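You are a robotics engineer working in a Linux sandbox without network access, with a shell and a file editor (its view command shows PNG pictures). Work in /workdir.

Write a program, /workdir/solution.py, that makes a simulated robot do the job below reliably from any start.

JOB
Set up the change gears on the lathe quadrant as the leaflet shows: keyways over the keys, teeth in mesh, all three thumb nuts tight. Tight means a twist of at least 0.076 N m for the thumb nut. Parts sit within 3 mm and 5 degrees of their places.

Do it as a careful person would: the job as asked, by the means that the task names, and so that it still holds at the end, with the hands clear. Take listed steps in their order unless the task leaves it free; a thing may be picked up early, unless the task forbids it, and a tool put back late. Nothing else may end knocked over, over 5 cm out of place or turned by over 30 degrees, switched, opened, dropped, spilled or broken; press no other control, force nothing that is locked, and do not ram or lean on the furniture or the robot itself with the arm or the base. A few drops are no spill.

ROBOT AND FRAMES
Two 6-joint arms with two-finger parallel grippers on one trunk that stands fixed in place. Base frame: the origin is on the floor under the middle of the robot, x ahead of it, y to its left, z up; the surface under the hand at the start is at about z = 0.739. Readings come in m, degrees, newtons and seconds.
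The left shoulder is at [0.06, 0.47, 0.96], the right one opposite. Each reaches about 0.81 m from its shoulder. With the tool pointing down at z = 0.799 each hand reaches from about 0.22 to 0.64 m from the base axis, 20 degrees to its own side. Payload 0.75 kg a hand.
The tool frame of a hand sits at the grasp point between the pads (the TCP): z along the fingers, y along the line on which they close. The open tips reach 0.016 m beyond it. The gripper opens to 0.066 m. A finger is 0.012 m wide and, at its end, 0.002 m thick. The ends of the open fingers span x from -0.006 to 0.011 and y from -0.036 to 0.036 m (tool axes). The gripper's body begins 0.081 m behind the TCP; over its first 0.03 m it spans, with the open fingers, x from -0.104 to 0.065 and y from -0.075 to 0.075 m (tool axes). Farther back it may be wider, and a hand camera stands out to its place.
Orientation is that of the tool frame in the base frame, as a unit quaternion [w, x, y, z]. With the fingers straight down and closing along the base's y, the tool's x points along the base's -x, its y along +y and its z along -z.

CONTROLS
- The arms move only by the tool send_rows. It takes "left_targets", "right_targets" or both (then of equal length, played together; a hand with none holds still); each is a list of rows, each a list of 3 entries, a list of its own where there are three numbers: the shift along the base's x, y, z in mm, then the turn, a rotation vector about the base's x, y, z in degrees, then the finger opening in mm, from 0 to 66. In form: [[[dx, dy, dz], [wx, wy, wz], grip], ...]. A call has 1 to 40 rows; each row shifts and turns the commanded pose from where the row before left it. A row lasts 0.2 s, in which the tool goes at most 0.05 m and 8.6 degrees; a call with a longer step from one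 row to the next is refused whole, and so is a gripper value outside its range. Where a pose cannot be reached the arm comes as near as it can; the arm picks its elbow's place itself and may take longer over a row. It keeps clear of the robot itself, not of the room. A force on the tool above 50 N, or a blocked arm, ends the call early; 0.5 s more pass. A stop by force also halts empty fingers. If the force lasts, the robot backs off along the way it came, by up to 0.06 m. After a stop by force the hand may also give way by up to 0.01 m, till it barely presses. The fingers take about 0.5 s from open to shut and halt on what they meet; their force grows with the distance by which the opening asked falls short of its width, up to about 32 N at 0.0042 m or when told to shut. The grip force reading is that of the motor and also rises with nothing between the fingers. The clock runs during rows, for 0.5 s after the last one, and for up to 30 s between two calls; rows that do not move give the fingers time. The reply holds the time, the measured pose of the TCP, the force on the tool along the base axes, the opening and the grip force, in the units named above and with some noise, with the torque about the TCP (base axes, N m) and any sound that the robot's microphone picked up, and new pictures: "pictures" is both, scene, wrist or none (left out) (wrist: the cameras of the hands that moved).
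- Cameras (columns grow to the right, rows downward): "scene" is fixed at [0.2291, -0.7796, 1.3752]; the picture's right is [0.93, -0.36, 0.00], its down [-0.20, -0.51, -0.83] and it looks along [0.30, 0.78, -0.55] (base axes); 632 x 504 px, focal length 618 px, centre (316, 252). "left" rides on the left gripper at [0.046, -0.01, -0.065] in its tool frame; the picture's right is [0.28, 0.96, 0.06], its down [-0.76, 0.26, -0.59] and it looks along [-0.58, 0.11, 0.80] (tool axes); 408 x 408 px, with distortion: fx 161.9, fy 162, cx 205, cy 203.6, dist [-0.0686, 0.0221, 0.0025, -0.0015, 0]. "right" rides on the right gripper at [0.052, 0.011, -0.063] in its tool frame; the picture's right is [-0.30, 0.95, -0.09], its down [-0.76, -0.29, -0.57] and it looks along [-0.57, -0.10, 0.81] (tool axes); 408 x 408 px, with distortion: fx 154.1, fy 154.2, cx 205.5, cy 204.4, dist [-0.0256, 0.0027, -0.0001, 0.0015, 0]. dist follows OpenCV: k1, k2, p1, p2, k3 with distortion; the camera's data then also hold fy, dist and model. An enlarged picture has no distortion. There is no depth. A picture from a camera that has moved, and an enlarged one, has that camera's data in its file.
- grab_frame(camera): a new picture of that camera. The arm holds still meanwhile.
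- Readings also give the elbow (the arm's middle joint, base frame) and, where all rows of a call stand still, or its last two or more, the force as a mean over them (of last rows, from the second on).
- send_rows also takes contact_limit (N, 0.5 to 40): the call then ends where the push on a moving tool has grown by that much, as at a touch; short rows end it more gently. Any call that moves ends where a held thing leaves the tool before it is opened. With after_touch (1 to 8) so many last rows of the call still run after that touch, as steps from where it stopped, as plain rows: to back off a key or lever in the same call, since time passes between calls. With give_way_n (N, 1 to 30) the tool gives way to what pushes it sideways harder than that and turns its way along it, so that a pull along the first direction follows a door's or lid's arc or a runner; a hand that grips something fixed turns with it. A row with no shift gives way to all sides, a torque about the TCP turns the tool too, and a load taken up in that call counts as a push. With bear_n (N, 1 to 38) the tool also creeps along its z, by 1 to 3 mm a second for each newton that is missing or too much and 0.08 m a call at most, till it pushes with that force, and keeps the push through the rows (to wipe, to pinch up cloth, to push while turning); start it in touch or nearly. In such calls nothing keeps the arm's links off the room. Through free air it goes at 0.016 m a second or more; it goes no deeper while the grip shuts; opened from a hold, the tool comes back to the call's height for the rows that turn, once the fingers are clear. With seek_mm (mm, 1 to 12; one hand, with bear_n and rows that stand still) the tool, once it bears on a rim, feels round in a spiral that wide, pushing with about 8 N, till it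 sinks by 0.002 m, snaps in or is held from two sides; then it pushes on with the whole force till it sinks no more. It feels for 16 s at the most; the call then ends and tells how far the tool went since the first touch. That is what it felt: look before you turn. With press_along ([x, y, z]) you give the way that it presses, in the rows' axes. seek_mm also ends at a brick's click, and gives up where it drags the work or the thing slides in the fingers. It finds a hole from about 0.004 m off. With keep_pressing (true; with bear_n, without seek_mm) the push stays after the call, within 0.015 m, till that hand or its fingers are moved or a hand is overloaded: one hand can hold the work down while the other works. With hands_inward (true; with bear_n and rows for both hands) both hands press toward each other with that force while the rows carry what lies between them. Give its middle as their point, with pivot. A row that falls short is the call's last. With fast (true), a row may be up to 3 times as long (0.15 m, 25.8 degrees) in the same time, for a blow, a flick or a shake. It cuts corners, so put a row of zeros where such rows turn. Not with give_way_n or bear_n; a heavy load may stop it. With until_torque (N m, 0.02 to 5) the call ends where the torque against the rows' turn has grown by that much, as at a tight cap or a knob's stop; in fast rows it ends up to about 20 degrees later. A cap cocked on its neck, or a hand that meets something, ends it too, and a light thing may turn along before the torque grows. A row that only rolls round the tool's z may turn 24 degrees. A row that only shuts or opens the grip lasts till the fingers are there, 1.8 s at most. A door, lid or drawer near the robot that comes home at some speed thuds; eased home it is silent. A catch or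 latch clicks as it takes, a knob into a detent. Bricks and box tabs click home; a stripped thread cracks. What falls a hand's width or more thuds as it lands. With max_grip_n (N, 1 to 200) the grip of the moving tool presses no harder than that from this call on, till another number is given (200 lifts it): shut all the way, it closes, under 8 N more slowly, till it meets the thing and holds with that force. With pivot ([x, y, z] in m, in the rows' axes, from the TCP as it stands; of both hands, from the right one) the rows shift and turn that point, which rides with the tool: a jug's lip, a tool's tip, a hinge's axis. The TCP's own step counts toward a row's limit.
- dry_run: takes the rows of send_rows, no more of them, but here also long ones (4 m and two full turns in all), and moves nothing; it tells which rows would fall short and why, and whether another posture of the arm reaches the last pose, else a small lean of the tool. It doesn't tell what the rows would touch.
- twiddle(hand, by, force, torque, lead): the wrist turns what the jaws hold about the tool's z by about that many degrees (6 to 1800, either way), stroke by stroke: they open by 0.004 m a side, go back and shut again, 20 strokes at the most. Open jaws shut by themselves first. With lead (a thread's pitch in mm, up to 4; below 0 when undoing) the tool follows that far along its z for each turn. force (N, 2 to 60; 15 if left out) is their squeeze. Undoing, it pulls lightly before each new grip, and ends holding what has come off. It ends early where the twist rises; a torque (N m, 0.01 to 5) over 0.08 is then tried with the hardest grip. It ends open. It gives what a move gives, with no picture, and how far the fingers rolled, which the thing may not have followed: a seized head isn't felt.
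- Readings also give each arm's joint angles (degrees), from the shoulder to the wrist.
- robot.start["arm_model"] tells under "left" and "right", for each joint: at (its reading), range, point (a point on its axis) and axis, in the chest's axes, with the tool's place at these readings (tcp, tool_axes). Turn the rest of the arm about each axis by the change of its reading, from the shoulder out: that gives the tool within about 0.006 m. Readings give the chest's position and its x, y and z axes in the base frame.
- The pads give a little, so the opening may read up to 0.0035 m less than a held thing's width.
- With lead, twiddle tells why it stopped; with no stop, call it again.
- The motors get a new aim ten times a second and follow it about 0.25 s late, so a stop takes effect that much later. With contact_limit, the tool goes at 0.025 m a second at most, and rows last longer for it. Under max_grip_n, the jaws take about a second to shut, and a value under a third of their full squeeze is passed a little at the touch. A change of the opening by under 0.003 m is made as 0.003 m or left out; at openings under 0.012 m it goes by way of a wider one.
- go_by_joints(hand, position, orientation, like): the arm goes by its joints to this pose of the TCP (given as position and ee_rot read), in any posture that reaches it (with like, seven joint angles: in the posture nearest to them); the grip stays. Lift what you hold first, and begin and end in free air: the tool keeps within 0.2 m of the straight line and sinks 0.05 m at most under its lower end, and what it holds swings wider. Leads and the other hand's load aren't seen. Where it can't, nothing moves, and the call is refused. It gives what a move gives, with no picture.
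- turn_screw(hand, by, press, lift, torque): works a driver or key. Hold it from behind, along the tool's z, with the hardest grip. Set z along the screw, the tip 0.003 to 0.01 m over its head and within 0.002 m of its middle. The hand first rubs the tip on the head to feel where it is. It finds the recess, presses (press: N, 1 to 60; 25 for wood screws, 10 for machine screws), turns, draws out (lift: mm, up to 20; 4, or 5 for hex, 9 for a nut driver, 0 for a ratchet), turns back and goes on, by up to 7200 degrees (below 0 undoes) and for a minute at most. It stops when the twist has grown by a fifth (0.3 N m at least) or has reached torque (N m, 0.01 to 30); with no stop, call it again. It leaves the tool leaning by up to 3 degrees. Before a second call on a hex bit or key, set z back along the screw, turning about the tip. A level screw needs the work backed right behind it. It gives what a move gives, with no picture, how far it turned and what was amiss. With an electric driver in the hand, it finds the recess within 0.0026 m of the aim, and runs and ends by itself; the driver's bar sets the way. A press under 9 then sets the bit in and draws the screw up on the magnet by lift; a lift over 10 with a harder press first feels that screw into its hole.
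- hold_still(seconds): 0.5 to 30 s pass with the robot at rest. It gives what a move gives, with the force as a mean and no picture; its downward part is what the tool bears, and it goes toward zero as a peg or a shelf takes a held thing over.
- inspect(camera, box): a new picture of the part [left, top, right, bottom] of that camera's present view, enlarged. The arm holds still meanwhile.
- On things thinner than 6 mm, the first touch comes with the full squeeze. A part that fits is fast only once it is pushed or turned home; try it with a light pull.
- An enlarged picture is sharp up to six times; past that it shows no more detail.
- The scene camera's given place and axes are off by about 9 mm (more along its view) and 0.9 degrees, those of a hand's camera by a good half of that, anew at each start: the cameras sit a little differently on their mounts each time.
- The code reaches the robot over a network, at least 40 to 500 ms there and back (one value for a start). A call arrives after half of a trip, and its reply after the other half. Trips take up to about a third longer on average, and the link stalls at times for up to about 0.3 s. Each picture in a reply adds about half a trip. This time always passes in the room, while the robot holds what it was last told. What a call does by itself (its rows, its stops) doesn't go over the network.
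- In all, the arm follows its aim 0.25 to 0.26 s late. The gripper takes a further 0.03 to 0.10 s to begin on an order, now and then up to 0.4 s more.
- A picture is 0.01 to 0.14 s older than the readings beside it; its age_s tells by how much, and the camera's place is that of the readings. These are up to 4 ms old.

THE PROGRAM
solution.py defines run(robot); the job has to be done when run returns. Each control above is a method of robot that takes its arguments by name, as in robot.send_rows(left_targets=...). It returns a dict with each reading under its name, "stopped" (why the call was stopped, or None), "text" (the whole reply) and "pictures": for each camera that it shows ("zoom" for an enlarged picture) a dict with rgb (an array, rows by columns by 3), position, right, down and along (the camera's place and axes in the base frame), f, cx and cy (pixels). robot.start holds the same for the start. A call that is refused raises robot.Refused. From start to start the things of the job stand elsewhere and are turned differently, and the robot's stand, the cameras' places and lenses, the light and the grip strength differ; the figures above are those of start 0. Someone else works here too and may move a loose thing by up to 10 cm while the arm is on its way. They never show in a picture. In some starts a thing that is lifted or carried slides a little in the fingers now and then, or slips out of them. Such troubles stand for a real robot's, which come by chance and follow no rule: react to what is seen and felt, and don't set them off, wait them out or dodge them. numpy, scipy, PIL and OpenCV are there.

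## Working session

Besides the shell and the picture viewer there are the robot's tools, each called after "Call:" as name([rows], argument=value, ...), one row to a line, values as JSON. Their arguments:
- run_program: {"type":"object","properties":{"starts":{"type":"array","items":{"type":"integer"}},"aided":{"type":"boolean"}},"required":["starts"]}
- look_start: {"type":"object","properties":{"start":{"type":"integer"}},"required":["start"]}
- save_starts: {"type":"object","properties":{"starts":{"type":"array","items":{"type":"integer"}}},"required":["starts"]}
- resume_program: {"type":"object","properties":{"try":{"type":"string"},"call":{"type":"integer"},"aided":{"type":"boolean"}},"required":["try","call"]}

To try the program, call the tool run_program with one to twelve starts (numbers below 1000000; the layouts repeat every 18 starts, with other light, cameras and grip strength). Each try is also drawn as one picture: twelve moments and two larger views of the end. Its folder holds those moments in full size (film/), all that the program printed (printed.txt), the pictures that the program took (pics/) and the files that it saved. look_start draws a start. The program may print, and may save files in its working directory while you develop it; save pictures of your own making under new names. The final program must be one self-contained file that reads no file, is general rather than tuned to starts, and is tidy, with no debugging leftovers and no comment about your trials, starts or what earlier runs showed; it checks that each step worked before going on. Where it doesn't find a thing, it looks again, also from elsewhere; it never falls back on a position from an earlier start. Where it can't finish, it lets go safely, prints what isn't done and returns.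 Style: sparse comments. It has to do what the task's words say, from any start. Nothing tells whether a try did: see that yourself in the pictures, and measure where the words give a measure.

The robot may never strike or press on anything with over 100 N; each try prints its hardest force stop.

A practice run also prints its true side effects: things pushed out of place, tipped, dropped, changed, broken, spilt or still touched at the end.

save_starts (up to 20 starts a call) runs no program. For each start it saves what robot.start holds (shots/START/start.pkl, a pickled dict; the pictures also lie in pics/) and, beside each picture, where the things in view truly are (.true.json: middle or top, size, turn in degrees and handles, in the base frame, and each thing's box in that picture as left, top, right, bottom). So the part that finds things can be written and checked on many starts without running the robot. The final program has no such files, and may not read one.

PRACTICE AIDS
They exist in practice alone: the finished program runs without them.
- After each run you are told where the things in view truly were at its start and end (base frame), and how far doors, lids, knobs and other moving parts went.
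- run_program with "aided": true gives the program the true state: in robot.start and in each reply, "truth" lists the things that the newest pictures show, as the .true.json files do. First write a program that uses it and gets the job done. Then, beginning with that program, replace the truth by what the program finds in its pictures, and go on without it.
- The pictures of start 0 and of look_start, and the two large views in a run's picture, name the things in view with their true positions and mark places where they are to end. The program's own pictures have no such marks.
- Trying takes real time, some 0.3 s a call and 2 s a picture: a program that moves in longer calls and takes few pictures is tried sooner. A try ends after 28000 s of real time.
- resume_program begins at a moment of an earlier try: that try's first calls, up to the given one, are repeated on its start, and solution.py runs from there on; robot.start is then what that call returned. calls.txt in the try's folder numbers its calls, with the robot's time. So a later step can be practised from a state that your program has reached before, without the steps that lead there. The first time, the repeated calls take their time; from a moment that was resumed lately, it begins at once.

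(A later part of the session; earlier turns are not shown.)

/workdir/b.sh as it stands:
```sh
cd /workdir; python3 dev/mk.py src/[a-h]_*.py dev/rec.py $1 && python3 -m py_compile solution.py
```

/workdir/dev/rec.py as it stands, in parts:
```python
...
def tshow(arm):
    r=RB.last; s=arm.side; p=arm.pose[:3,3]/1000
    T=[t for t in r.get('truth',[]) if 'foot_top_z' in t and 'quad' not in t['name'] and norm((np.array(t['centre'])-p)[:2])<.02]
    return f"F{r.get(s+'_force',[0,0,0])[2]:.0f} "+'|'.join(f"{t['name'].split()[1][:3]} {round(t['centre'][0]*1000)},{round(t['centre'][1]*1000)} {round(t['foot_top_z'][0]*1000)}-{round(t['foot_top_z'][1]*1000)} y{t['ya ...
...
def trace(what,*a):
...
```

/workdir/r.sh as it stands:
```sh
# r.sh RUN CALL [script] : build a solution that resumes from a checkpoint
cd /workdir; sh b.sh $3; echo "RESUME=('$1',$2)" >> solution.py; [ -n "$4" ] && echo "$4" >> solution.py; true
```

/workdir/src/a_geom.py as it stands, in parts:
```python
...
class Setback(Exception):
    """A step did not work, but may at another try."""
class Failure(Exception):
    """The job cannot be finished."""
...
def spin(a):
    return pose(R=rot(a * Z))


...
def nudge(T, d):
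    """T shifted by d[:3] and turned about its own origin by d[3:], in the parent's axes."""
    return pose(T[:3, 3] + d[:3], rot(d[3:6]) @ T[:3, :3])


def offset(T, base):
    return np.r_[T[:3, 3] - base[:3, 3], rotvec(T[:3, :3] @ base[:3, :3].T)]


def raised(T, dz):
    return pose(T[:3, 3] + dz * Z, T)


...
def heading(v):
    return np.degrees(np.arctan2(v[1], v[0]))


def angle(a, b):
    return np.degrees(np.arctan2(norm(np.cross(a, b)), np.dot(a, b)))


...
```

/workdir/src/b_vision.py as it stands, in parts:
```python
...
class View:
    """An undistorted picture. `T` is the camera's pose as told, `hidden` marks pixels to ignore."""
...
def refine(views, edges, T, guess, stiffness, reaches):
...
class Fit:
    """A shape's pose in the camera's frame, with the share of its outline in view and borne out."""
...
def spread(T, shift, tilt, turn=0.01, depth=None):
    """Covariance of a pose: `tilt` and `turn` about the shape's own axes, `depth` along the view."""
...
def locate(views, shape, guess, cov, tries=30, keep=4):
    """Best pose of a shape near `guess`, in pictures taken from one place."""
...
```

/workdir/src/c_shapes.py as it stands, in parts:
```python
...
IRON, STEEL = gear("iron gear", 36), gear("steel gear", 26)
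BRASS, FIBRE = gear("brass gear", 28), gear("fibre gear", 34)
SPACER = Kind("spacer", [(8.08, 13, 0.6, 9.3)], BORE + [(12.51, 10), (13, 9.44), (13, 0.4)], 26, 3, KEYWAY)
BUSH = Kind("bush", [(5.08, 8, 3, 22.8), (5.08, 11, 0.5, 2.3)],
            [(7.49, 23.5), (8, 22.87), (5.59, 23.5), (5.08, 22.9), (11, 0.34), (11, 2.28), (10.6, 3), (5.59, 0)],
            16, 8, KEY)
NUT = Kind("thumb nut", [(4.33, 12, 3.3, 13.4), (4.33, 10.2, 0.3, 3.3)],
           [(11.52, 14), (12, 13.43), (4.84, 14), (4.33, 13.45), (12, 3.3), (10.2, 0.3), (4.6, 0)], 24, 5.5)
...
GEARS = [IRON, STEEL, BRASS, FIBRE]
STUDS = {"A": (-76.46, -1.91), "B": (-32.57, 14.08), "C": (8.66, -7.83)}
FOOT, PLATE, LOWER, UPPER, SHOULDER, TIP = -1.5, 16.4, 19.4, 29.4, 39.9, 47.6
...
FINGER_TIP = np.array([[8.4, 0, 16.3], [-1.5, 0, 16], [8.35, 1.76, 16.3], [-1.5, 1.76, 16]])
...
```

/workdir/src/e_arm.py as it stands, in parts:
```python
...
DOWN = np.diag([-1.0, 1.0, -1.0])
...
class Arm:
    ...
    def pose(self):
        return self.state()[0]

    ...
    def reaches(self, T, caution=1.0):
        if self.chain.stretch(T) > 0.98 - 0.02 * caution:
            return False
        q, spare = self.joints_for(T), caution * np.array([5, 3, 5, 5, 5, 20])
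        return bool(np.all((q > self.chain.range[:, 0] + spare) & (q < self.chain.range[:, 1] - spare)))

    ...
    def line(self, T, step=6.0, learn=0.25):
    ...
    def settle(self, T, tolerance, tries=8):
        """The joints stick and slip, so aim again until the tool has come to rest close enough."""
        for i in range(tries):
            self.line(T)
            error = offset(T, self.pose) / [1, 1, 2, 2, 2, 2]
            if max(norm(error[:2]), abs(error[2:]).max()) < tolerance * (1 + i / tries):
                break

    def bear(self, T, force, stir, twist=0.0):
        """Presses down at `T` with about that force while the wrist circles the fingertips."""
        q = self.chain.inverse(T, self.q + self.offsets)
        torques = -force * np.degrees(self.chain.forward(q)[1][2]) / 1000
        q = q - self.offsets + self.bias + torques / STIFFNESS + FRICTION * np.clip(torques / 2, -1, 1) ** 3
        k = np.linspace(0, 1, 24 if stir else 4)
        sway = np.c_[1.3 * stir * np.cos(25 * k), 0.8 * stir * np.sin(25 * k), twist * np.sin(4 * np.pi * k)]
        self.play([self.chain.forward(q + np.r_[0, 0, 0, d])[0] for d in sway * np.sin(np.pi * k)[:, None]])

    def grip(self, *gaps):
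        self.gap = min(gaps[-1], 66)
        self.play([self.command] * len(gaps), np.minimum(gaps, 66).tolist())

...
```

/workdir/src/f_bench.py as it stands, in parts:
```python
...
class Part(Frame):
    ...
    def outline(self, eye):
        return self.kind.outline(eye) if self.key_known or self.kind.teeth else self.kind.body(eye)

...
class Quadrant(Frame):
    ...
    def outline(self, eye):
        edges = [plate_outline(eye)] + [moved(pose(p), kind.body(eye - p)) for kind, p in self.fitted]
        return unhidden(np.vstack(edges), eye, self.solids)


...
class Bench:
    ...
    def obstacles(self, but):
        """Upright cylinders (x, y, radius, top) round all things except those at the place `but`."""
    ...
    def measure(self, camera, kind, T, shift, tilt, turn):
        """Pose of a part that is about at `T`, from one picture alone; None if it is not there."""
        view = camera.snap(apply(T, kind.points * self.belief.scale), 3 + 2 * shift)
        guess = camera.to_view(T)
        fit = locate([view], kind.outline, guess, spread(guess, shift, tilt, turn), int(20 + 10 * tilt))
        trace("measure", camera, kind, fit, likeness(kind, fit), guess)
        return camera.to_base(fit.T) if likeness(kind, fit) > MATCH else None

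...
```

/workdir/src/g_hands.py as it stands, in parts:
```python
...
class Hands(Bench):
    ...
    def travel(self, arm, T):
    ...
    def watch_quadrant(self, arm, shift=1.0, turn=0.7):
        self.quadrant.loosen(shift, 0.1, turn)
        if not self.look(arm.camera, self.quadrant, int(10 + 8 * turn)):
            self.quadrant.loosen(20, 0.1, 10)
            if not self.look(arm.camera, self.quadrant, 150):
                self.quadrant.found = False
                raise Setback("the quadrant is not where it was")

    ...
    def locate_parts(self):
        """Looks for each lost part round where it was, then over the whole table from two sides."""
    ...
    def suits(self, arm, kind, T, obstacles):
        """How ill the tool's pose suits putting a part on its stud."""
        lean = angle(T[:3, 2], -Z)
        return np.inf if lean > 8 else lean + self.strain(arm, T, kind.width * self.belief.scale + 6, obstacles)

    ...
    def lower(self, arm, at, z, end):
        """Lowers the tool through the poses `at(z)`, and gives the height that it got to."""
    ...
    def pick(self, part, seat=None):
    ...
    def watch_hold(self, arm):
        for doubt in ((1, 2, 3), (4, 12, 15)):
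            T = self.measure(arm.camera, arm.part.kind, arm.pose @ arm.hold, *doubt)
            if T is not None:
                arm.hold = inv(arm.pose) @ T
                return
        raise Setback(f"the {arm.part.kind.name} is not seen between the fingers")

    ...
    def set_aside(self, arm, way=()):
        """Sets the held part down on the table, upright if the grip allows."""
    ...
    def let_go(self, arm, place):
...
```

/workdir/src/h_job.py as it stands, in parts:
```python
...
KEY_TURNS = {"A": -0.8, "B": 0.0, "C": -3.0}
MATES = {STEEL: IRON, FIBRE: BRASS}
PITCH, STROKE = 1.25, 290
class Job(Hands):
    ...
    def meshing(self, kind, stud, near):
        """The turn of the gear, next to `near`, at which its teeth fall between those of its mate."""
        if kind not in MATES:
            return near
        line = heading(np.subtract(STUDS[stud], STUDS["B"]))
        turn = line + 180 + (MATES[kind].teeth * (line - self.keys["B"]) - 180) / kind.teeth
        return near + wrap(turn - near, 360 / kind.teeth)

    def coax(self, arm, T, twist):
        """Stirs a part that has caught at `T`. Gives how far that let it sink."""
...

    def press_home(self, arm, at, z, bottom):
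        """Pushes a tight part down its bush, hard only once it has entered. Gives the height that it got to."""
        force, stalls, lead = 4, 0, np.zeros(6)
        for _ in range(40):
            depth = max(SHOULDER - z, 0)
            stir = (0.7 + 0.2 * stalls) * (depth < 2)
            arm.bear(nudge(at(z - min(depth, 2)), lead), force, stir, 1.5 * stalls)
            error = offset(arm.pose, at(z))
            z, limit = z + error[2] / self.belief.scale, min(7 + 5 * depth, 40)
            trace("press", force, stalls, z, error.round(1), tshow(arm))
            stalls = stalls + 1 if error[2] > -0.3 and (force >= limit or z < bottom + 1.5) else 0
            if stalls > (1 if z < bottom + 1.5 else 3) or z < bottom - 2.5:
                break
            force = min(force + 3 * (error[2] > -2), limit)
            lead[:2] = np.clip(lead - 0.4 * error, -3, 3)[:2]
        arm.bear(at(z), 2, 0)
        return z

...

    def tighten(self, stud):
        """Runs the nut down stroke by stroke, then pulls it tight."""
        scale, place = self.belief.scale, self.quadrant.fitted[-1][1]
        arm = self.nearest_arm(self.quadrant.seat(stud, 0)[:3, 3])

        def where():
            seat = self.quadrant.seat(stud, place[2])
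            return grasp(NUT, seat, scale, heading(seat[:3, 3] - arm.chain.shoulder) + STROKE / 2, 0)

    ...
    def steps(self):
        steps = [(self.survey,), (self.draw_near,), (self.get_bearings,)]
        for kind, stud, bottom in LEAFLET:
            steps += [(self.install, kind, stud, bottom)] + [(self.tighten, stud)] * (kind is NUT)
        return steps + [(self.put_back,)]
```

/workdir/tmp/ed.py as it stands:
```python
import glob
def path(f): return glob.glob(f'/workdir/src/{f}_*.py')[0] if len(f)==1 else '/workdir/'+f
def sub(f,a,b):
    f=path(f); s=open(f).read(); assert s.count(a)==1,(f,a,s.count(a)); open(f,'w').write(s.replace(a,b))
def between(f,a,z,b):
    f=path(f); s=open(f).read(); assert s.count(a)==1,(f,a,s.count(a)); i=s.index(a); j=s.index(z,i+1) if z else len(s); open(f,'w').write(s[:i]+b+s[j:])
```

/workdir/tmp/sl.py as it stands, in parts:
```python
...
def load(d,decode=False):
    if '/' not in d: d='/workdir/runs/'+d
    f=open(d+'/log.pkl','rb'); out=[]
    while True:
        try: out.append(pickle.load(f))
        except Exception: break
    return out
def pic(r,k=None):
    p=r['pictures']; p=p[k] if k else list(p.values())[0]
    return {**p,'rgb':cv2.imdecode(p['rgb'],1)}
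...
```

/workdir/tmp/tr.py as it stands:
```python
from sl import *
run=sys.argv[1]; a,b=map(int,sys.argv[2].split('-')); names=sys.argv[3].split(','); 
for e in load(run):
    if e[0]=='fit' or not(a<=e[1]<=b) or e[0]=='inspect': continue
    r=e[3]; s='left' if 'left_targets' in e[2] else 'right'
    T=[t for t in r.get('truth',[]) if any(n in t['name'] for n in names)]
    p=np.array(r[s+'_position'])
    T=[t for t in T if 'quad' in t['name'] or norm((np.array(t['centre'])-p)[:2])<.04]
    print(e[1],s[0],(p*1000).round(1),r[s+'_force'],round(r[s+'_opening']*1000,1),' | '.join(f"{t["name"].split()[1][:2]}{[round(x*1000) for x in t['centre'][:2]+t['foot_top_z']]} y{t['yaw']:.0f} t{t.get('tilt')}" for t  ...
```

```bash
cd /workdir
cd tmp && python3 - <<'E'
from ed import *
sub('e','def bear(self, T, force, stir, twist=0.0):','def bear(self, T, force, stir=0.0, twist=0.0):')
sub('e','24 if stir else 4','24 if stir or twist else 4')
between('h','    def press_home(self','    def tighten(self','''    def press(self, arm, at, z, bottom, most):
        """Pushes down through the poses `at(z)`, no harder than it takes. Gives the height that it got to."""
        force, lead = 5, np.zeros(6)
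        for _ in range(30):
            arm.bear(nudge(at(z - 1), lead), force)
            error = offset(arm.pose, at(z))
            if arm.stopped:
                return z
            z += error[2] / self.belief.scale
            trace("press", force, z, error.round(1), tshow(arm))
            if z < bottom - 2.5 or (force == most and error[2] > -0.5):
                break
            force = min(force + 5 * (error[2] > -3), most)
            lead[:2] = np.clip(lead - 0.4 * error, -3, 3)[:2]
        arm.bear(at(z), 2)
        return z

    def thread(self, arm, stud, bottom):
        """Lowers the held part over its stud. Where it stays caught, lifts it, looks and aims anew."""
        kind = arm.part.kind
        turn = self.meshing(kind, stud, self.keys[stud]) if bottom == UPPER else self.keys[stud]

        def at(z):
            return self.quadrant.seat(stud, z, turn) @ inv(arm.hold)

        z = TIP + 12
        self.travel(arm, at(z))
        for attempt in range(8):
            self.watch_hold(arm)
            self.watch_quadrant(arm)
            z = min(z, TIP + 3)
            arm.settle(at(z), 0.6, 4)
            sunk = True
            while sunk:
                z = self.lower(arm, at, z, bottom - 3)
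                trace("thread", kind.name, stud, attempt, z, bottom, tshow(arm))
                if z < bottom + 1.3:
                    return
                sunk = self.coax(arm, at(z), min(attempt, 4))
                z -= sunk
                if kind in TIGHT_FITS and z < SHOULDER + 1:
                    z, sunk = self.press(arm, at, z, bottom, 12), False
                    if z < SHOULDER - 2:
                        turn = self.meshing(kind, stud, KEY_TURNS[stud]) if bottom == LOWER else turn
                        return arm.bear(at(z), 2)
            z += 4
            arm.line(at(z), learn=0)
        raise Setback(f"the {kind.name} does not go over stud {stud}")

    def examine(self, arm, kind, stud, T):
        """Draws back and measures the part that is about at `T`. Gives its pose seen from the stud's foot."""
        arm.line(raised(arm.pose, self.quadrant.seat(stud, TIP + 40)[2, 3] - arm.pose[2, 3]), 4)
        arm.grip(66)
        T = inv(self.quadrant.pose) @ T
        self.watch_quadrant(arm, 1.5, 1.5)
        for doubt in ((1.5, 2, 2), (4, 5, 4)):
            guess = self.quadrant.seat(stud, T[2, 3] / self.belief.scale, heading(T[:3, 0]))
            seen = self.measure(arm.camera, kind, guess, *doubt)
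            if seen is not None and norm(offset(seen, guess)[:2]) < 1.8:
                trace("EXAMINE", kind.name, stud, offset(inv(self.quadrant.seat(stud, 0)) @ seen, np.eye(4)) / [1, 1, self.belief.scale, 1, 1, 1], tshow(arm))
                return inv(self.quadrant.seat(stud, 0)) @ seen
        raise Setback(f"the {kind.name} is not seen on stud {stud}")

    def install(self, kind, stud, bottom):
        for _ in range(4):
            self.locate_parts()
            loose = [part for part in self.parts if part.kind is kind and part.place == "table"]
            if not loose:
                raise Failure(f"no {kind.name} can be found")
            seat = self.quadrant.seat(stud, bottom, self.keys[stud])
            part = min(loose, key=lambda part: norm(part.middle - seat[:3, 3]))
            arm = self.pick(part, seat)
            T = seat @ inv(arm.hold)
            if self.suits(arm, kind, T, self.obstacles(seat[:3, 3])) < 60 and arm.reaches(T, 0.4):
                break
            self.set_aside(arm)
        else:
            raise Setback(f"no grip on the {kind.name} suits stud {stud}")
        self.thread(arm, stud, bottom)
        self.let_go(arm, "table")
        T = self.examine(arm, kind, stud, part.pose)
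        z = T[2, 3] / self.belief.scale
        if z > (SHOULDER if kind in TIGHT_FITS else bottom + 1.8):
            raise Setback(f"the {kind.name} does not sit on stud {stud}")
        part.place = "stud"
        self.quadrant.fitted.append((kind, np.r_[STUDS[stud], bottom if kind is BUSH else z]))
        if kind is not NUT:
            self.keys[stud] = heading(T[:3, 0])

    def push_home(self, stud, bottom):
        """Presses a tight part down its bush with the fingertips until it lies flat on its seat."""
        (kind, place), scale = self.quadrant.fitted[-1], self.belief.scale
        arm, aside = next(arm for arm in self.arms if arm not in self.resting), 0

        def at(z):
            seat = self.quadrant.seat(stud, z + kind.height, self.keys[stud]) @ pose(aside * X)
            inward = seat[:3, 0] @ (seat[:3, 3] - arm.chain.shoulder) < 0
            return seat @ spin(180 * inward) @ pose(R=DOWN) @ pose(-FINGER_TIP.mean(0) * [1, 0, 1])

        for attempt in range(5):
            self.travel(arm, at(TIP + 15))
            self.watch_quadrant(arm)
            arm.grip(*[(20.2 if kind is SPACER else 22) * scale] * 3)
            arm.settle(at(max(place[2], UPPER) + 4), 0.6, 5)
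            z = self.lower(arm, at, max(place[2], UPPER) + 4, bottom - 3)
            z = self.press(arm, at, z, bottom, 41 + attempt)
            place[2] = max(z, bottom)
            T = self.examine(arm, kind, stud, self.quadrant.seat(stud, place[2], self.keys[stud]))
            self.keys[stud] = heading(T[:3, 0])
            if T[2, 3] / scale < bottom + 2 and angle(T[:3, 2], Z) < 1 + 0.4 * attempt:
                place[2] = bottom
                return
            aside = np.clip(np.degrees(T[2, 0]) * 3, -4, 4)
        raise Setback(f"the {kind.name} does not go home on stud {stud}")

''')
sub('h','''            steps += [(self.install, kind, stud, bottom)] + [(self.tighten, stud)] * (kind is NUT)
''','''            steps.append((self.install, kind, stud, bottom))
            if kind is not BUSH:
                steps.append((self.tighten, stud) if kind is NUT else (self.push_home, stud, bottom))
''')
sub('h','MATES = {','TIGHT_FITS = GEARS + [SPACER]\nMATES = {')
E
cd .. && sh r.sh 028_start6 271 ""
```

```text
(no output)
```

Call:
resume_program(try="028_start6", call=271, aided=true)

```text
start 6: the program ran to its end; ended at 906 s after 375 calls; force stops 0; side effects: none; picture: runs/036_start6/film.png
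truly, at the start (base frame, m): lathe quadrant middle [0.596, -0.023, 0.772], turned -73.0 degrees; keyed bush middle [0.604, 0.424, 0.76], turned 38.0 degrees; keyed bush middle [0.541, 0.129, 0.76], turned -5.0 degrees; keyed bush middle [0.437, 0.231, 0.773], turned -34.0 degrees; small steel gear middle [0.59, 0.332, 0.775], turned 154.0 degrees; large iron gear middle [0.588, 0.229, 0.775], turned 136.0 degrees; small brass gear middle [0.617, -0.223, 0.775], turned -58.0 degrees; large fibre gear middle [0.646, -0.322, 0.775], turned -107.0 degrees; gear spacer middle [0.507, 0.282, 0.775], turned 1.0 degrees; gear spacer middle [0.553, -0.296, 0.775], turned -163.0 degrees; thumb nut middle [0.444, -0.256, 0.768], turned 163.0 degrees; thumb nut middle [0.471, -0.422, 0.768], turned 45.0 degrees; thumb nut middle [0.538, -0.223, 0.768], turned -117.0 degrees; gear parts board middle [0.562, -0.293, 0.762], turned -73.0 degrees
truly, at the end (base frame, m): lathe quadrant middle [0.301, -0.028, 0.772], turned -87.0 degrees; keyed bush middle [0.294, -0.036, 0.777], turned -90.0 degrees; keyed bush middle [0.313, 0.003, 0.777], turned -86.0 degrees; keyed bush middle [0.296, 0.043, 0.777], turned -90.0 degrees; small steel gear middle [0.296, 0.043, 0.774], turned -90.0 degrees; large iron gear middle [0.313, 0.003, 0.774], turned -85.0 degrees; large fibre gear middle [0.648, -0.322, 0.775], turned -107.0 degrees; gear spacer middle [0.554, -0.296, 0.775], turned -163.0 degrees; thumb nut middle [0.446, -0.255, 0.768], turned 163.0 degrees; thumb nut middle [0.471, -0.422, 0.768], turned 45.0 degrees; thumb nut middle [0.539, -0.222, 0.768], turned -117.0 degrees; gear parts board middle [0.564, -0.293, 0.762], turned -73.0 degrees; gear parts board middle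 [0.517, 0.283, 0.762], turned -91.0 degrees; gear leaflet middle [0.834, 0.001, 0.882], turned -87.0 degrees; brown postal box left lid wing middle [0.539, -0.767, 0.751], turned to 0.0 degrees (shut 90.0, open 0.0)
truly, parts that move: brown postal box left front ear turns from 90 (shut) to 0 (open) degrees: 0 at the start, 0 to 0 on the way, 0 at the end; brown postal box left lid wing turns from 90 (shut) to 0 (open) degrees: 0 at the start, 0 to 0 on the way, 0 at the end
```

```bash
cd /workdir && tmp/o 036_start6 'CK [0-9]|press (12|4[0-9])|EXAM|SETB|CRASH|Err|TEXT|TIGHT|time|thread ' 100 | sed 's/bus [0-9,-]* //' | cut -c1-150
```

```text
271 CK 6 install iron gear B 19.4
306 thread iron gear B 0 38.92 19.40 F8 766-788 y-86 t0|iro 316,-3 785-797 y-86 t1
311 press 12 35.70 [-0.3 0.4 -0.9 -0.2 -0.1 -0.1] F15 766-788 y-86 t0|iro 316,-2 782-793 y-85 t2
312 press 12 35.48 [-0.3 0.4 -0.2 -0.2 -0.1 -0.1] F15 766-788 y-86 t0|iro 316,-2 782-793 y-85 t2
320 EXAMINE iron gear B [-0.49 -0.09 34.94 0.57 1.52 0.47] F0 766-788 y-88 t0|iro 316,-2 782-793 y-88 t2
320 CK 7 push_home B 19.4
339 press 40 19.38 [-1.9 2.9 -8.8 0.4 0.1 -0.3] F32 766-788 y-88 t0|iro 314,1 769-778 y-88 t0
340 press 40 19.28 [-1.9 2.8 -0.1 0.4 0. -0.3] F40 766-788 y-88 t0|iro 314,1 769-778 y-88 t0
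341 press 41 19.28 [-1.9 2.8 -0. 0.4 0. -0.3] F40 766-788 y-88 t0|iro 314,1 769-778 y-88 t0
346 EXAMINE iron gear B [-0.64 -0.14 19.89 0.23 -0.11 -0.26] F0 766-788 y-88 t0|iro 314,1 769-778 y-88 t0
346 CK 8 install steel gear A 19.4
374 thread steel gear A 0 47.35 19.40 F2 766-788 y-89 t0|ste 299,38 795-805 y-89 t1
378 thread steel gear A 0 37.84 19.40 F6 766-788 y-89 t0|ste 298,40 786-796 y-89 t0
384 press 12 34.06 [-0.6 0.3 -0. -0.2 -0.1 0.1] F14 766-788 y-88 t0|ste 297,41 783-792 y-89 t0
392 EXAMINE steel gear A [-0.05 -0.28 34.27 -0.06 -0.31 -0.86] F0 766-788 y-88 t0|ste 297,41 783-792 y-88 t0
392 CK 9 push_home A 19.4
412 press 40 19.08 [-1.1 1.4 -0.1 -0. -0.1 0.1] F41 766-788 y-88 t0|ste 296,44 769-779 y-88 t1
413 press 41 19.08 [-1.1 1.4 0. -0. -0.1 0.1] F40 766-788 y-88 t0|ste 296,44 769-779 y-88 t1
418 EXAMINE steel gear A [-0.58 -0.16 19.61 0.5 0.25 -0.52] F0 766-788 y-88 t0|ste 296,44 769-779 y-88 t0
418 CK 10 install spacer C 19.4
447 thread spacer C 0 35.98 19.40 F8 766-788 y-90 t0|spa 295,-37 784-794 y-89 t0
453 press 12 32.84 [-0.5 -0.1 -1.1 -0.2 -0.3 0.1] F17 766-788 y-90 t0|spa 294,-36 781-791 y-89 t0
454 press 12 32.84 [-0.5 -0. 0. -0.2 -0.3 0.1] F16 766-788 y-90 t0|spa 294,-36 781-791 y-89 t0
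462 EXAMINE spacer C [0.02 -0.28 32.7 0.14 0.18 -2.89] F0 766-788 y-90 t0|spa 294,-36 781-790 y-90 t0
462 CK 11 push_home C 19.4
483 press 40 19.10 [-0.3 0.2 -0.1 -0.3 -0. 0. ] F42 766-788 y-90 t0|spa 294,-35 769-778 y-90 t0
484 press 41 19.10 [-0.3 0.3 0. -0.3 -0. 0. ] F42 766-788 y-90 t0|spa 294,-35 769-778 y-90 t0
489 EXAMINE spacer C [-0.35 -0.2 19.76 -0.03 0.21 -2.91] F0 766-788 y-90 t0|spa 294,-35 769-778 y-90 t0
489 CK 12 install brass gear B 29.4
494 SETBACK a brass gear is not where it was
559 thread brass gear B 0 38.38 29.40 F9 766-788 y-85 t0|iro 313,4 769-778 y-85 t0|bra 315,5 775-805 y-86 t23
565 press 12 38.25 [0.2 -0.5 -0. 0. -0.1 -0.1] F18 766-788 y-85 t0|iro 312,2 769-779 y-85 t0|bra 314,3 775-805 y-86 t22
569 SETBACK the brass gear is not seen between the fingers
612 thread brass gear B 0 29.69 29.40 F11 766-788 y-86 t0|iro 313,3 769-779 y-85 t0|bra 313,3 778-788 y-88 t0
618 EXAMINE brass gear B [0.01 -0. 29.98 0.1 -0.03 -0.29] F0 766-788 y-86 t0|iro 313,3 769-778 y-85 t0|bra 313,3 778-788 y-88 t0
618 CK 13 push_home B 29.4
636 press 40 29.42 [0.3 -0.6 0.1 0.5 -0.3 -0.1] F41 766-788 y-86 t0|iro 313,3 769-779 y-85 t0|bra 313,3 778-788 y-87 t0
637 press 41 29.42 [0.3 -0.7 -0. 0.4 -0.3 -0.1] F41 766-788 y-86 t0|iro 313,3 769-778 y-85 t0|bra 312,3 778-788 y-87 t0
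642 EXAMINE brass gear B [1.15 -0.35 30.51 0.14 -0.23 -0.01] F0 766-788 y-86 t0|iro 313,3 769-778 y-85 t0|bra 312,2 778-788 y-87 t0
642 CK 14 install fibre gear C 29.4
646 SETBACK a fibre gear is not where it was
646 CRASH 
 trace("SETBACK", setback)
646 time 672.66
```

```bash
cd /workdir && tmp/o 036_start6 '^(49[0-9]|50[0-9]|5[1-6][0-9]|64[3-6]) (look|measure|id|plan|clasp|close|SETB|coax|lower)' 100 | cut -c1-150; cd tmp; python3 tr.py 036_start6 552-566 brass; python3 sf.py 036_start6 494 646 size=340 cols=5
```

```text
494 look right brass gear 0.17 seen 1.00 inn [-6.6 0.6 -1.4 0.1 0.1 3.2] err [2.3 -12. -15.1 54.8]
494 SETBACK a brass gear is not where it was
501 id right [620. -216. 760.] 1.60 brass gear 0 [1.4 6. -5.6 64.4]
503 look right brass gear 0.72 seen 1.00 inn [-0.4 -0.7 2.2 -0.2 0. -0. ] err [0.9 5.3 -3.2 64.4]
503 plan brass gear right 35.70 [(15, 0.92, 8)]
507 look right brass gear 0.73 seen 1.00 inn [-0.8 -0.2 2.1 -0.1 0. 0. ] err [0.3 5.1 -1.7 0.1]
509 look right brass gear 0.68 seen 1.00 inn [-0.3 -0.2 0.7 0.1 0.2 -0. ] err [0.4 4.9 -1.8 0.1]
512 close_in [0.1 -0.4 1.2 -0.1 -0.2 0. ]
513 clasp 40.90 41.66
516 measure right brass gear 0.75 seen 0.94 inn [0.5 0.8 1.4 0.4 -0.3 -0.2] err [-0.4 5.2 -1.3 0.8]
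522 lower 2.50 [1.4 1.5 2.4 0.3 -0.4 0.1]
523 lower -1.00 [1.5 0.9 2.9 0.3 -0.5 0. ]
524 lower -2 [-0. 1.3 2.2 0.2 -0.1 0.6]
531 look right brass gear 0.71 seen 1.00 inn [-1.2 -0. 2.2 -0. -0. -0.1] err [-0.1 1.4 1.7 0.5]
531 plan brass gear right 0.45 [(0, 0.51, -36), (0, 0.89, 34)]
536 look right brass gear 0.80 seen 1.00 inn [0.5 -0.8 -0. -0.3 0.1 0. ] err [0.5 0.7 1.1 0.5]
539 look right brass gear 0.79 seen 1.00 inn [-0. -0.2 -0.2 -0.2 0.1 -0. ] err [0.5 0.7 0.7 0.5]
542 close_in [-0.6 -0.3 -0. -0.1 0.2 -0.1]
543 clasp 40.90 41.65
546 measure right brass gear 0.70 seen 0.95 inn [-0. -0.2 -0. -0.1 0.1 0.1] err [-0.1 1.3 -0.2 0.6]
549 measure right brass gear 0.56 seen 0.96 inn [-0.8 -0.1 -2.3 -0.2 0.4 1. ] err [-3.8 2. 1.1 0.8]
550 look right quadrant 0.62 seen 0.65 inn [-0.1 0.1 -0.6 -0. -0.1 -0. ] err [-1.8 1.9 0.3 0.1]
555 lower 47.10 [0.3 -0.6 -0.8 -0.1 -0.1 -0.1]
556 lower 43.60 [0.6 -0.2 -1.3 -0.1 -0.1 -0.1]
557 lower 40.10 [1. 1. 2. 0.3 -0.3 -0. ]
558 lower 36.60 [1.6 1.7 2.1 0.4 -0.3 0.1]
559 lower 33.10 [1.9 1.9 5.3 0.5 -0.3 -0.2]
560 coax 0.70 [1.8 2. 0.3 0.4 -0.4 -0.1]
561 coax 1.00 [1.3 1.4 0.4 0.4 -0.6 -0. ]
562 coax 1.30 [-0.1 -0.6 -0. 0.3 -0.4 -0. ]
568 measure right brass gear 0.20 seen 0.96 inn [-0.6 -0.3 -0.4 -0.2 0.3 2.3] err [-4. 1.8 9.4 1.1]
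569 measure right brass gear 0.31 seen 0.97 inn [0.4 -0.4 -1.8 -6.7 15.4 -0.4] err [-3.1 1.8 8.4 -1.7]
569 SETBACK the brass gear is not seen between the fingers
646 look right fibre gear 0.18 seen 1.00 inn [-1.6 -3.3 -2.4 0.1 0. 2.6] err [7.8 -18.4 -16.8 109. ]
646 SETBACK a fibre gear is not where it was
552 r [317.1   2.5 815.8] [-1.1, -1.2, -2.6] 40.9 br[315, 4, 793, 803] y-88 t1
553 r [316.6   0.6 815.3] [1.7, 1.7, -2.0] 40.9 br[315, 2, 793, 803] y-88 t1
554 r [317.2   2.3 815.4] [1.9, 4.4, -1.9] 40.9 br[315, 4, 793, 803] y-88 t1
555 r [317.1   1.6 814. ] [-1.4, -3.4, 1.6] 40.9 br[315, 3, 792, 801] y-88 t1
556 r [317.4   2.  810.3] [-3.2, -7.7, 3.4] 40.9 br[315, 4, 788, 798] y-88 t0
557 r [317.8   3.2 810.3] [-1.9, -2.4, 5.9] 40.9 br[316, 5, 788, 798] y-87 t0
558 r [318.4   3.9 807.2] [-4.5, -7.0, 7.1] 41.1 br[315, 5, 775, 805] y-85 t22
559 r [318.7   4.1 807.1] [0.7, 0.8, 8.6] 40.9 br[315, 5, 775, 805] y-86 t23
560 r [318.6   4.2 807. ] [3.2, 7.7, 10.2] 40.9 br[315, 5, 775, 805] y-86 t23
561 r [318.1   3.6 807.1] [1.4, 2.5, 7.4] 40.9 br[315, 5, 775, 805] y-85 t23
562 r [316.7   1.6 806.7] [2.0, 4.5, 9.5] 40.9 br[314, 3, 775, 805] y-86 t22
563 r [316.8   1.7 806.7] [-4.5, -7.9, 10.9] 40.9 br[314, 3, 775, 805] y-86 t22
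564 r [316.9   1.7 806.6] [0.4, -0.8, 16.0] 40.9 br[314, 3, 775, 805] y-86 t22
565 r [317.    1.7 806.6] [-2.8, -6.1, 17.7] 40.9 br[314, 3, 775, 805] y-86 t22
566 r [316.9   1.9 806.6] [-3.5, -5.7, 5.7] 40.9 br[314, 3, 775, 805] y-86 t22
```

View /workdir/tmp/a.png

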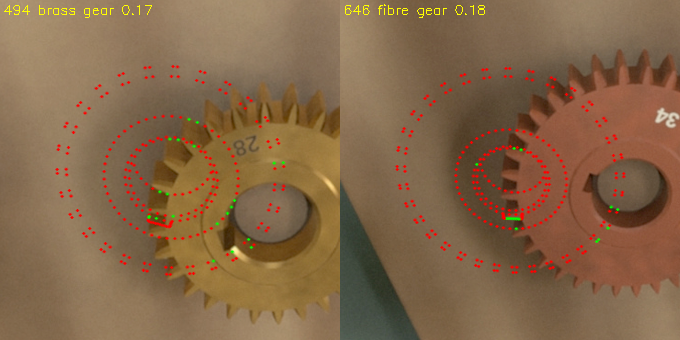

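```bash
cd /workdir/tmp; python3 tr.py 036_start6 542-552 brass,bush,quad | cut -c1-200; python3 sf.py 036_start6 546 549 550 size=440 cols=3; cd ..; tmp/o 036_start6 'measure' 100 | cut -c1-130 | head -32; cat src/b_*.py | sed -n '95,170p'
```

```text
542 r [ 291.3 -269.   769. ] [-2.9, -1.9, 2.5] 52.0 qu[301, -27, 749, 795] y-87 t0 | br[291, -268, 749, 759] y-38 t0
543 r [ 292.1 -269.5  768.9] [1.3, -0.4, 2.2] 40.9 qu[301, -27, 749, 795] y-87 t0 | br[292, -269, 749, 759] y-38 t0
544 r [ 292.  -268.8  784.8] [-1.2, 0.0, -6.8] 40.9 qu[301, -27, 749, 795] y-87 t0 | br[291, -268, 765, 775] y-38 t0
545 r [ 292.7 -267.9  853.7] [-1.0, -1.4, -5.4] 40.9 qu[301, -27, 749, 795] y-87 t0 | br[292, -267, 835, 844] y-38 t0
547 r [315.9   1.5 843.3] [-6.2, -12.5, 0.0] 40.9 qu[301, -27, 749, 795] y-87 t0 | bu[313, 4, 766, 788] y-85 t0 | br[314, 3, 821, 831] y-87 t1
548 r [315.3  -0.3 814.8] [0.5, 2.8, 1.7] 40.9 qu[301, -27, 749, 795] y-87 t0 | bu[313, 4, 766, 788] y-85 t0 | br[313, 1, 792, 802] y-87 t1
551 r [316.8   1.7 814.9] [-3.7, -4.8, -2.2] 40.9 qu[301, -27, 749, 795] y-87 t0 | bu[313, 4, 766, 788] y-85 t0 | br[315, 3, 793, 802] y-88 t1
552 r [317.1   2.5 815.8] [-1.1, -1.2, -2.6] 40.9 qu[301, -27, 749, 795] y-87 t0 | bu[313, 4, 766, 788] y-85 t0 | br[315, 4, 793, 803] y-88 t1
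291 measure left iron gear 0.74 seen 0.95 inn [0.7 0.6 0.3 -0.2 -0. 0.1] err [-4.7 4.3 0.4 0.2]
296 measure left iron gear 0.58 seen 0.97 inn [0.2 -0.2 -1.4 0.2 0.1 -1.9] err [-2.4 2.9 0.6 0.7]
320 measure left iron gear 0.72 seen 1.00 inn [-0.1 0.5 -1.4 1.5 -0.5 -0.1] err [-2.6 2.3 0.3 0.8]
346 measure left iron gear 0.79 seen 1.00 inn [-0.2 0.7 0.5 -0.1 -0.2 -0.7] err [-2.5 2.4 -0.5 0.4]
366 measure left steel gear 0.91 seen 0.94 inn [-0.5 0.4 0. -0.3 0.2 -0.1] err [-6.4 4.9 -0.6 0.5]
369 measure left steel gear 0.82 seen 0.94 inn [0.1 -0.2 0. -0.2 -0.1 -0. ] err [-3.2 2.2 -1.1 0.7]
392 measure left steel gear 0.87 seen 1.00 inn [-0.3 0. 0.1 -0.3 0. -0.2] err [-2.5 2.2 -1.2 0.1]
418 measure left steel gear 0.86 seen 1.00 inn [-0.2 0.6 0.2 0.3 -0.5 0.3] err [-2.9 2. -0.9 0.7]
435 measure left spacer 0.67 seen 0.83 inn [1.7 -0.1 0.1 0. -0.3 0.1] err [-5.5 4. -1.3 0.7]
438 measure left spacer 0.61 seen 0.83 inn [0.1 -0.3 -0.3 -0.2 0.2 -0.3] err [-1.6 2.6 -0.6 -0.1]
462 measure left spacer 0.66 seen 1.00 inn [-0.3 -0. 0.2 0.2 -0.1 -0.1] err [-1.6 2.1 -0.8 0.3]
489 measure left spacer 0.55 seen 1.00 inn [-0.2 0.4 0.4 0.2 0. -0. ] err [-1.8 1.8 -0.8 0.2]
516 measure right brass gear 0.75 seen 0.94 inn [0.5 0.8 1.4 0.4 -0.3 -0.2] err [-0.4 5.2 -1.3 0.8]
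546 measure right brass gear 0.70 seen 0.95 inn [-0. -0.2 -0. -0.1 0.1 0.1] err [-0.1 1.3 -0.2 0.6]
549 measure right brass gear 0.56 seen 0.96 inn [-0.8 -0.1 -2.3 -0.2 0.4 1. ] err [-3.8 2. 1.1 0.8]
568 measure right brass gear 0.20 seen 0.96 inn [-0.6 -0.3 -0.4 -0.2 0.3 2.3] err [-4. 1.8 9.4 1.1]
569 measure right brass gear 0.31 seen 0.97 inn [0.4 -0.4 -1.8 -6.7 15.4 -0.4] err [-3.1 1.8 8.4 -1.7]
598 measure right brass gear 0.69 seen 0.95 inn [0.4 0.4 -0.3 -0.4 -0.1 -0.4] err [-0.9 1.3 0.4 0.5]
601 measure right brass gear 0.67 seen 0.95 inn [0.1 -0.2 -0.5 0.2 -0.3 0. ] err [-2.7 0.9 -1.1 0.7]
618 measure right brass gear 0.76 seen 1.00 inn [-0. -0. 0. -0. -0.1 0.1] err [-2.8 2. -0.6 0.8]
642 measure right brass gear 0.79 seen 1.00 inn [-0.3 -1.3 1.1 -0.2 -0.1 0.3] err [-1.9 1.6 -0.2 0.2]
    for x, y, k in cells:
        x0, y0, x1, y1 = max(x, 0), max(y, 0), min(x + n, maps.shape[2]), min(y + n, maps.shape[1])
        if x0 < x1 and y0 < y1:
            total[y0 - y:y1 - y, x0 - x:x1 - x] += maps[k, y0:y1, x0:x1]
    return total / len(cells)


def shifted(view, T, pixels, depth):
    return pose(np.r_[pixels, 0] * depth / view.f) @ T


def refine(views, edges, T, guess, stiffness, reaches):
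    for reach in reaches:
        rows = []
        for view in views:
            P, uv, normals = view.project(T, edges)
            d, w = view.nearest_edges(uv, normals, reach)
            G = np.c_[normals * view.f, -(normals * (uv - view.c)).sum(1)] / np.maximum(P[:, 2:], 1)
            rows.append(np.c_[G, np.radians(np.cross(P - T[:3, 3], G)), d, w])
        rows = np.vstack(rows)
        J, d, x, noise = rows[:, :6], rows[:, 6], np.zeros(6), max(0.4 * reach, 0.8)
        pull = stiffness @ offset(T, guess)
        for _ in range(4):
            w = rows[:, 7] / (1 + ((d - J @ x) / noise) ** 2) ** 2 / (2 * noise) ** 2
            x = np.linalg.solve(J.T @ (J * w[:, None]) + stiffness, J.T @ (w * d) - pull)
        T = nudge(T, x)
    return T, J.T @ (J * w[:, None])


class Fit:
    """A shape's pose in the camera's frame, with the share of its outline in view and borne out."""

    def __init__(self, views, edges, T, info):
        hits, shown = (np.concatenate(x) for x in zip(*(v.support(T, edges) for v in views)))
        self.T, self.info, self.views = T, info, views
        self.seen, self.score = shown.mean(), hits.sum() / (shown.sum() + 10)
        self.merit = (hits - 0.15 * shown).mean()


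def spread(T, shift, tilt, turn=0.01, depth=None):
    """Covariance of a pose: `tilt` and `turn` about the shape's own axes, `depth` along the view."""
    ray, axis = unit(T[:3, 3]), T[:3, 2]
    C = np.diag([shift ** 2] * 3 + [tilt ** 2] * 3).astype(float)
    C[:3, :3] += ((depth or shift) ** 2 - shift ** 2) * np.outer(ray, ray)
    C[3:, 3:] += (turn ** 2 - tilt ** 2) * np.outer(axis, axis)
    return C


def locate(views, shape, guess, cov, tries=30, keep=4):
    """Best pose of a shape near `guess`, in pictures taken from one place."""
    view, edges, stiffness = views[0], shape(inv(guess)[:3, 3]), inv(cov)
    P = apply(guess, edges[:, :3])
    inside = ((view.uv(P) > -60) & (view.uv(P) < view.size + 60)).all(1) & (P[:, 2] > 15)
    if inside.sum() < 12:
        return Fit(views, edges, guess, np.zeros((6, 6)))
    depth, few = np.median(P[inside, 2]), edges[inside][::1 + inside.sum() // 220]
    pixels = min(2.5 * np.sqrt(min(cov[0, 0], cov[1, 1])) * view.f / depth + 6, 200)
    step, found = 2 if pixels < 50 else 3, []
    reach = int(pixels / step)
    draws = np.random.default_rng(1).standard_normal((tries, 6)) @ np.linalg.cholesky(cov).T
    ray = unit(guess[:3, 3])
    draws[:, :3], draws[0] = np.outer(draws[:, :3] @ ray, ray), 0
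    k = np.arange(-reach, reach + 1) / reach
    fade = 1 - 0.1 * (k[:, None] ** 2 + k ** 2)
    for d in draws:
        T = nudge(guess, d)
        _, top, _, at = cv2.minMaxLoc(slide(view, T, few, reach, step) * fade)
        found.append((top, shifted(view, T, (np.array(at) - reach) * step, depth)))
    found.sort(key=lambda f: -f[0])
    fits = [Fit([view], few, *refine([view], few, T, guess, stiffness, (6, 4, 3, 2)))
            for T in [guess] + [f[1] for f in found[:keep]]]
    T = max(fits, key=lambda f: f.merit - 0.002 * offset(f.T, guess) @ stiffness @ offset(f.T, guess)).T
    edges = shape(inv(T)[:3, 3])
    return Fit(views, edges, *refine(views, edges, T, guess, stiffness, (4, 2.5, 2, 2)))
```

View /workdir/tmp/a.png

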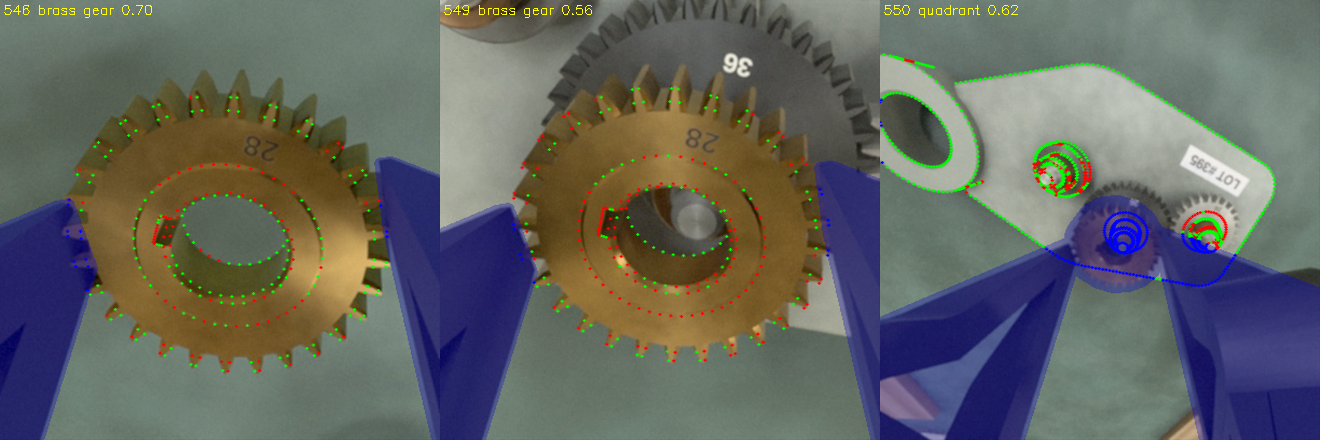

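```bash
cd /workdir/tmp; cat > t9.py <<'E'
from sl import *
from f_bench import *
L=load('036_start6'); P={e[1]:e[3] for e in L if e[0]=='inspect'}; F={e[1]:e[3] for e in L if e[0]=='fit'}
for a,b,k in [(291,296,IRON),(366,369,STEEL),(435,438,SPACER),(546,549,BRASS),(598,601,BRASS)]:
    A,B=F[a]['T'],F[b]['T']; v=View(pic(P[b]))
    ed=k.outline(inv(A)[:3,3]); S=inv(spread(A,1,2,3))
    f0=Fit([v],ed,A,None); f1=Fit([v],ed,B,None); f2=Fit([v],ed,*refine([v],ed,A,A,S,(2,2,2))); f3=locate([v],k.outline,A,spread(A,1,2,3),40)
    print(b,A[:3,3],offset(B,A),'merit old %.3f found %.3f narrow %.3f relocate %.3f'%(f0.merit,f1.merit,f2.merit,f3.merit),offset(f2.T,A),offset(f3.T,A))
print([ (k) for k in P[549].keys()])
E
python3 t9.py
```

```text
296 [  4.84 -23.12 102.83] [-0.13 -0.89  0.98  0.2  -1.22  1.6 ] merit old 0.053 found 0.349 narrow 0.082 relocate 0.360 [0.18 0.03 0.12 0.03 0.15 0.13] [-0.11 -0.89  1.13  0.15 -1.15  1.7 ]
369 [  5.55 -23.81  99.78] [-0.02  0.03  0.05 -0.04 -0.11 -0.05] merit old 0.497 found 0.505 narrow 0.506 relocate 0.506 [-0.03  0.03  0.02 -0.03 -0.12 -0.06] [-0.03  0.03  0.02 -0.03 -0.12 -0.06]
438 [  5.14 -22.76 101.55] [-0.01  0.04  0.01 -0.12 -0.31  0.17] merit old 0.469 found 0.476 narrow 0.475 relocate 0.475 [-0.01  0.04  0.01 -0.13 -0.29  0.17] [-0.01  0.04  0.01 -0.13 -0.29  0.17]
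549 [-17.43  -8.19 111.82] [ 0.27 -2.    1.22  0.5   0.5  -0.8 ] merit old -0.032 found 0.220 narrow -0.031 relocate 0.258 [ 0.05 -0.04  0.01 -0.33  0.52  0.14] [ 0.21 -1.99  1.7   0.26  0.58 -0.75]
601 [-17.49  -8.46 112.2 ] [-0.04  0.01  0.05 -0.37  0.01  0.04] merit old 0.349 found 0.359 narrow 0.359 relocate 0.361 [-0.09  0.01  0.21 -0.39 -0.11 -0.01] [-0.09  0.01  0.21 -0.38 -0.11 -0.02]
['stopped', '3.87 times; it has an f, cx and cy of its own', 'truth', 'pictures']
```

```bash
cd /workdir/tmp; cat > t9.py <<'E'
from sl import *
from f_bench import *
import time
L=load('036_start6'); P={e[1]:e[3] for e in L if e[0]=='inspect'}; F={e[1]:e[3] for e in L if e[0]=='fit'}
for a,b,k in [(291,296,IRON),(366,369,STEEL),(435,438,SPACER),(546,549,BRASS),(598,601,BRASS)]:
    A,B=F[a]['T'],F[b]['T']; v=View(pic(P[b])); t=time.time()
    f=locate([v],k.outline,A,spread(A,1.5,2,3,2.5),50); g=locate([v],k.outline,f.T,spread(f.T,.3,1,1,2),30)
    print(b,'%.3f %.3f'%(f.merit,g.merit),offset(f.T,A),offset(g.T,A),time.time()-t)
E
python3 t9.py
```

```text
296 0.376 0.377 [-0.08 -0.94  1.5   0.14 -1.12  1.74] [-0.07 -0.96  1.59  0.18 -1.13  1.74] 0.09861302375793457
369 0.507 0.507 [-0.03  0.03  0.02 -0.03 -0.12 -0.06] [-0.03  0.03  0.02 -0.03 -0.14 -0.07] 0.08500933647155762
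438 0.475 0.474 [-0.02  0.04  0.01 -0.13 -0.29  0.17] [-0.01  0.04  0.02 -0.14 -0.25  0.13] 0.0813148021697998
549 0.372 0.376 [-0.1  -2.05  3.43 -0.04  0.38 -0.89] [-0.15 -2.06  3.7  -0.04  0.33 -0.91] 0.08304405212402344
601 0.367 0.367 [-0.11  0.01  0.33 -0.43 -0.13 -0.04] [-0.12  0.02  0.38 -0.47 -0.14 -0.04] 0.0885305404663086
```

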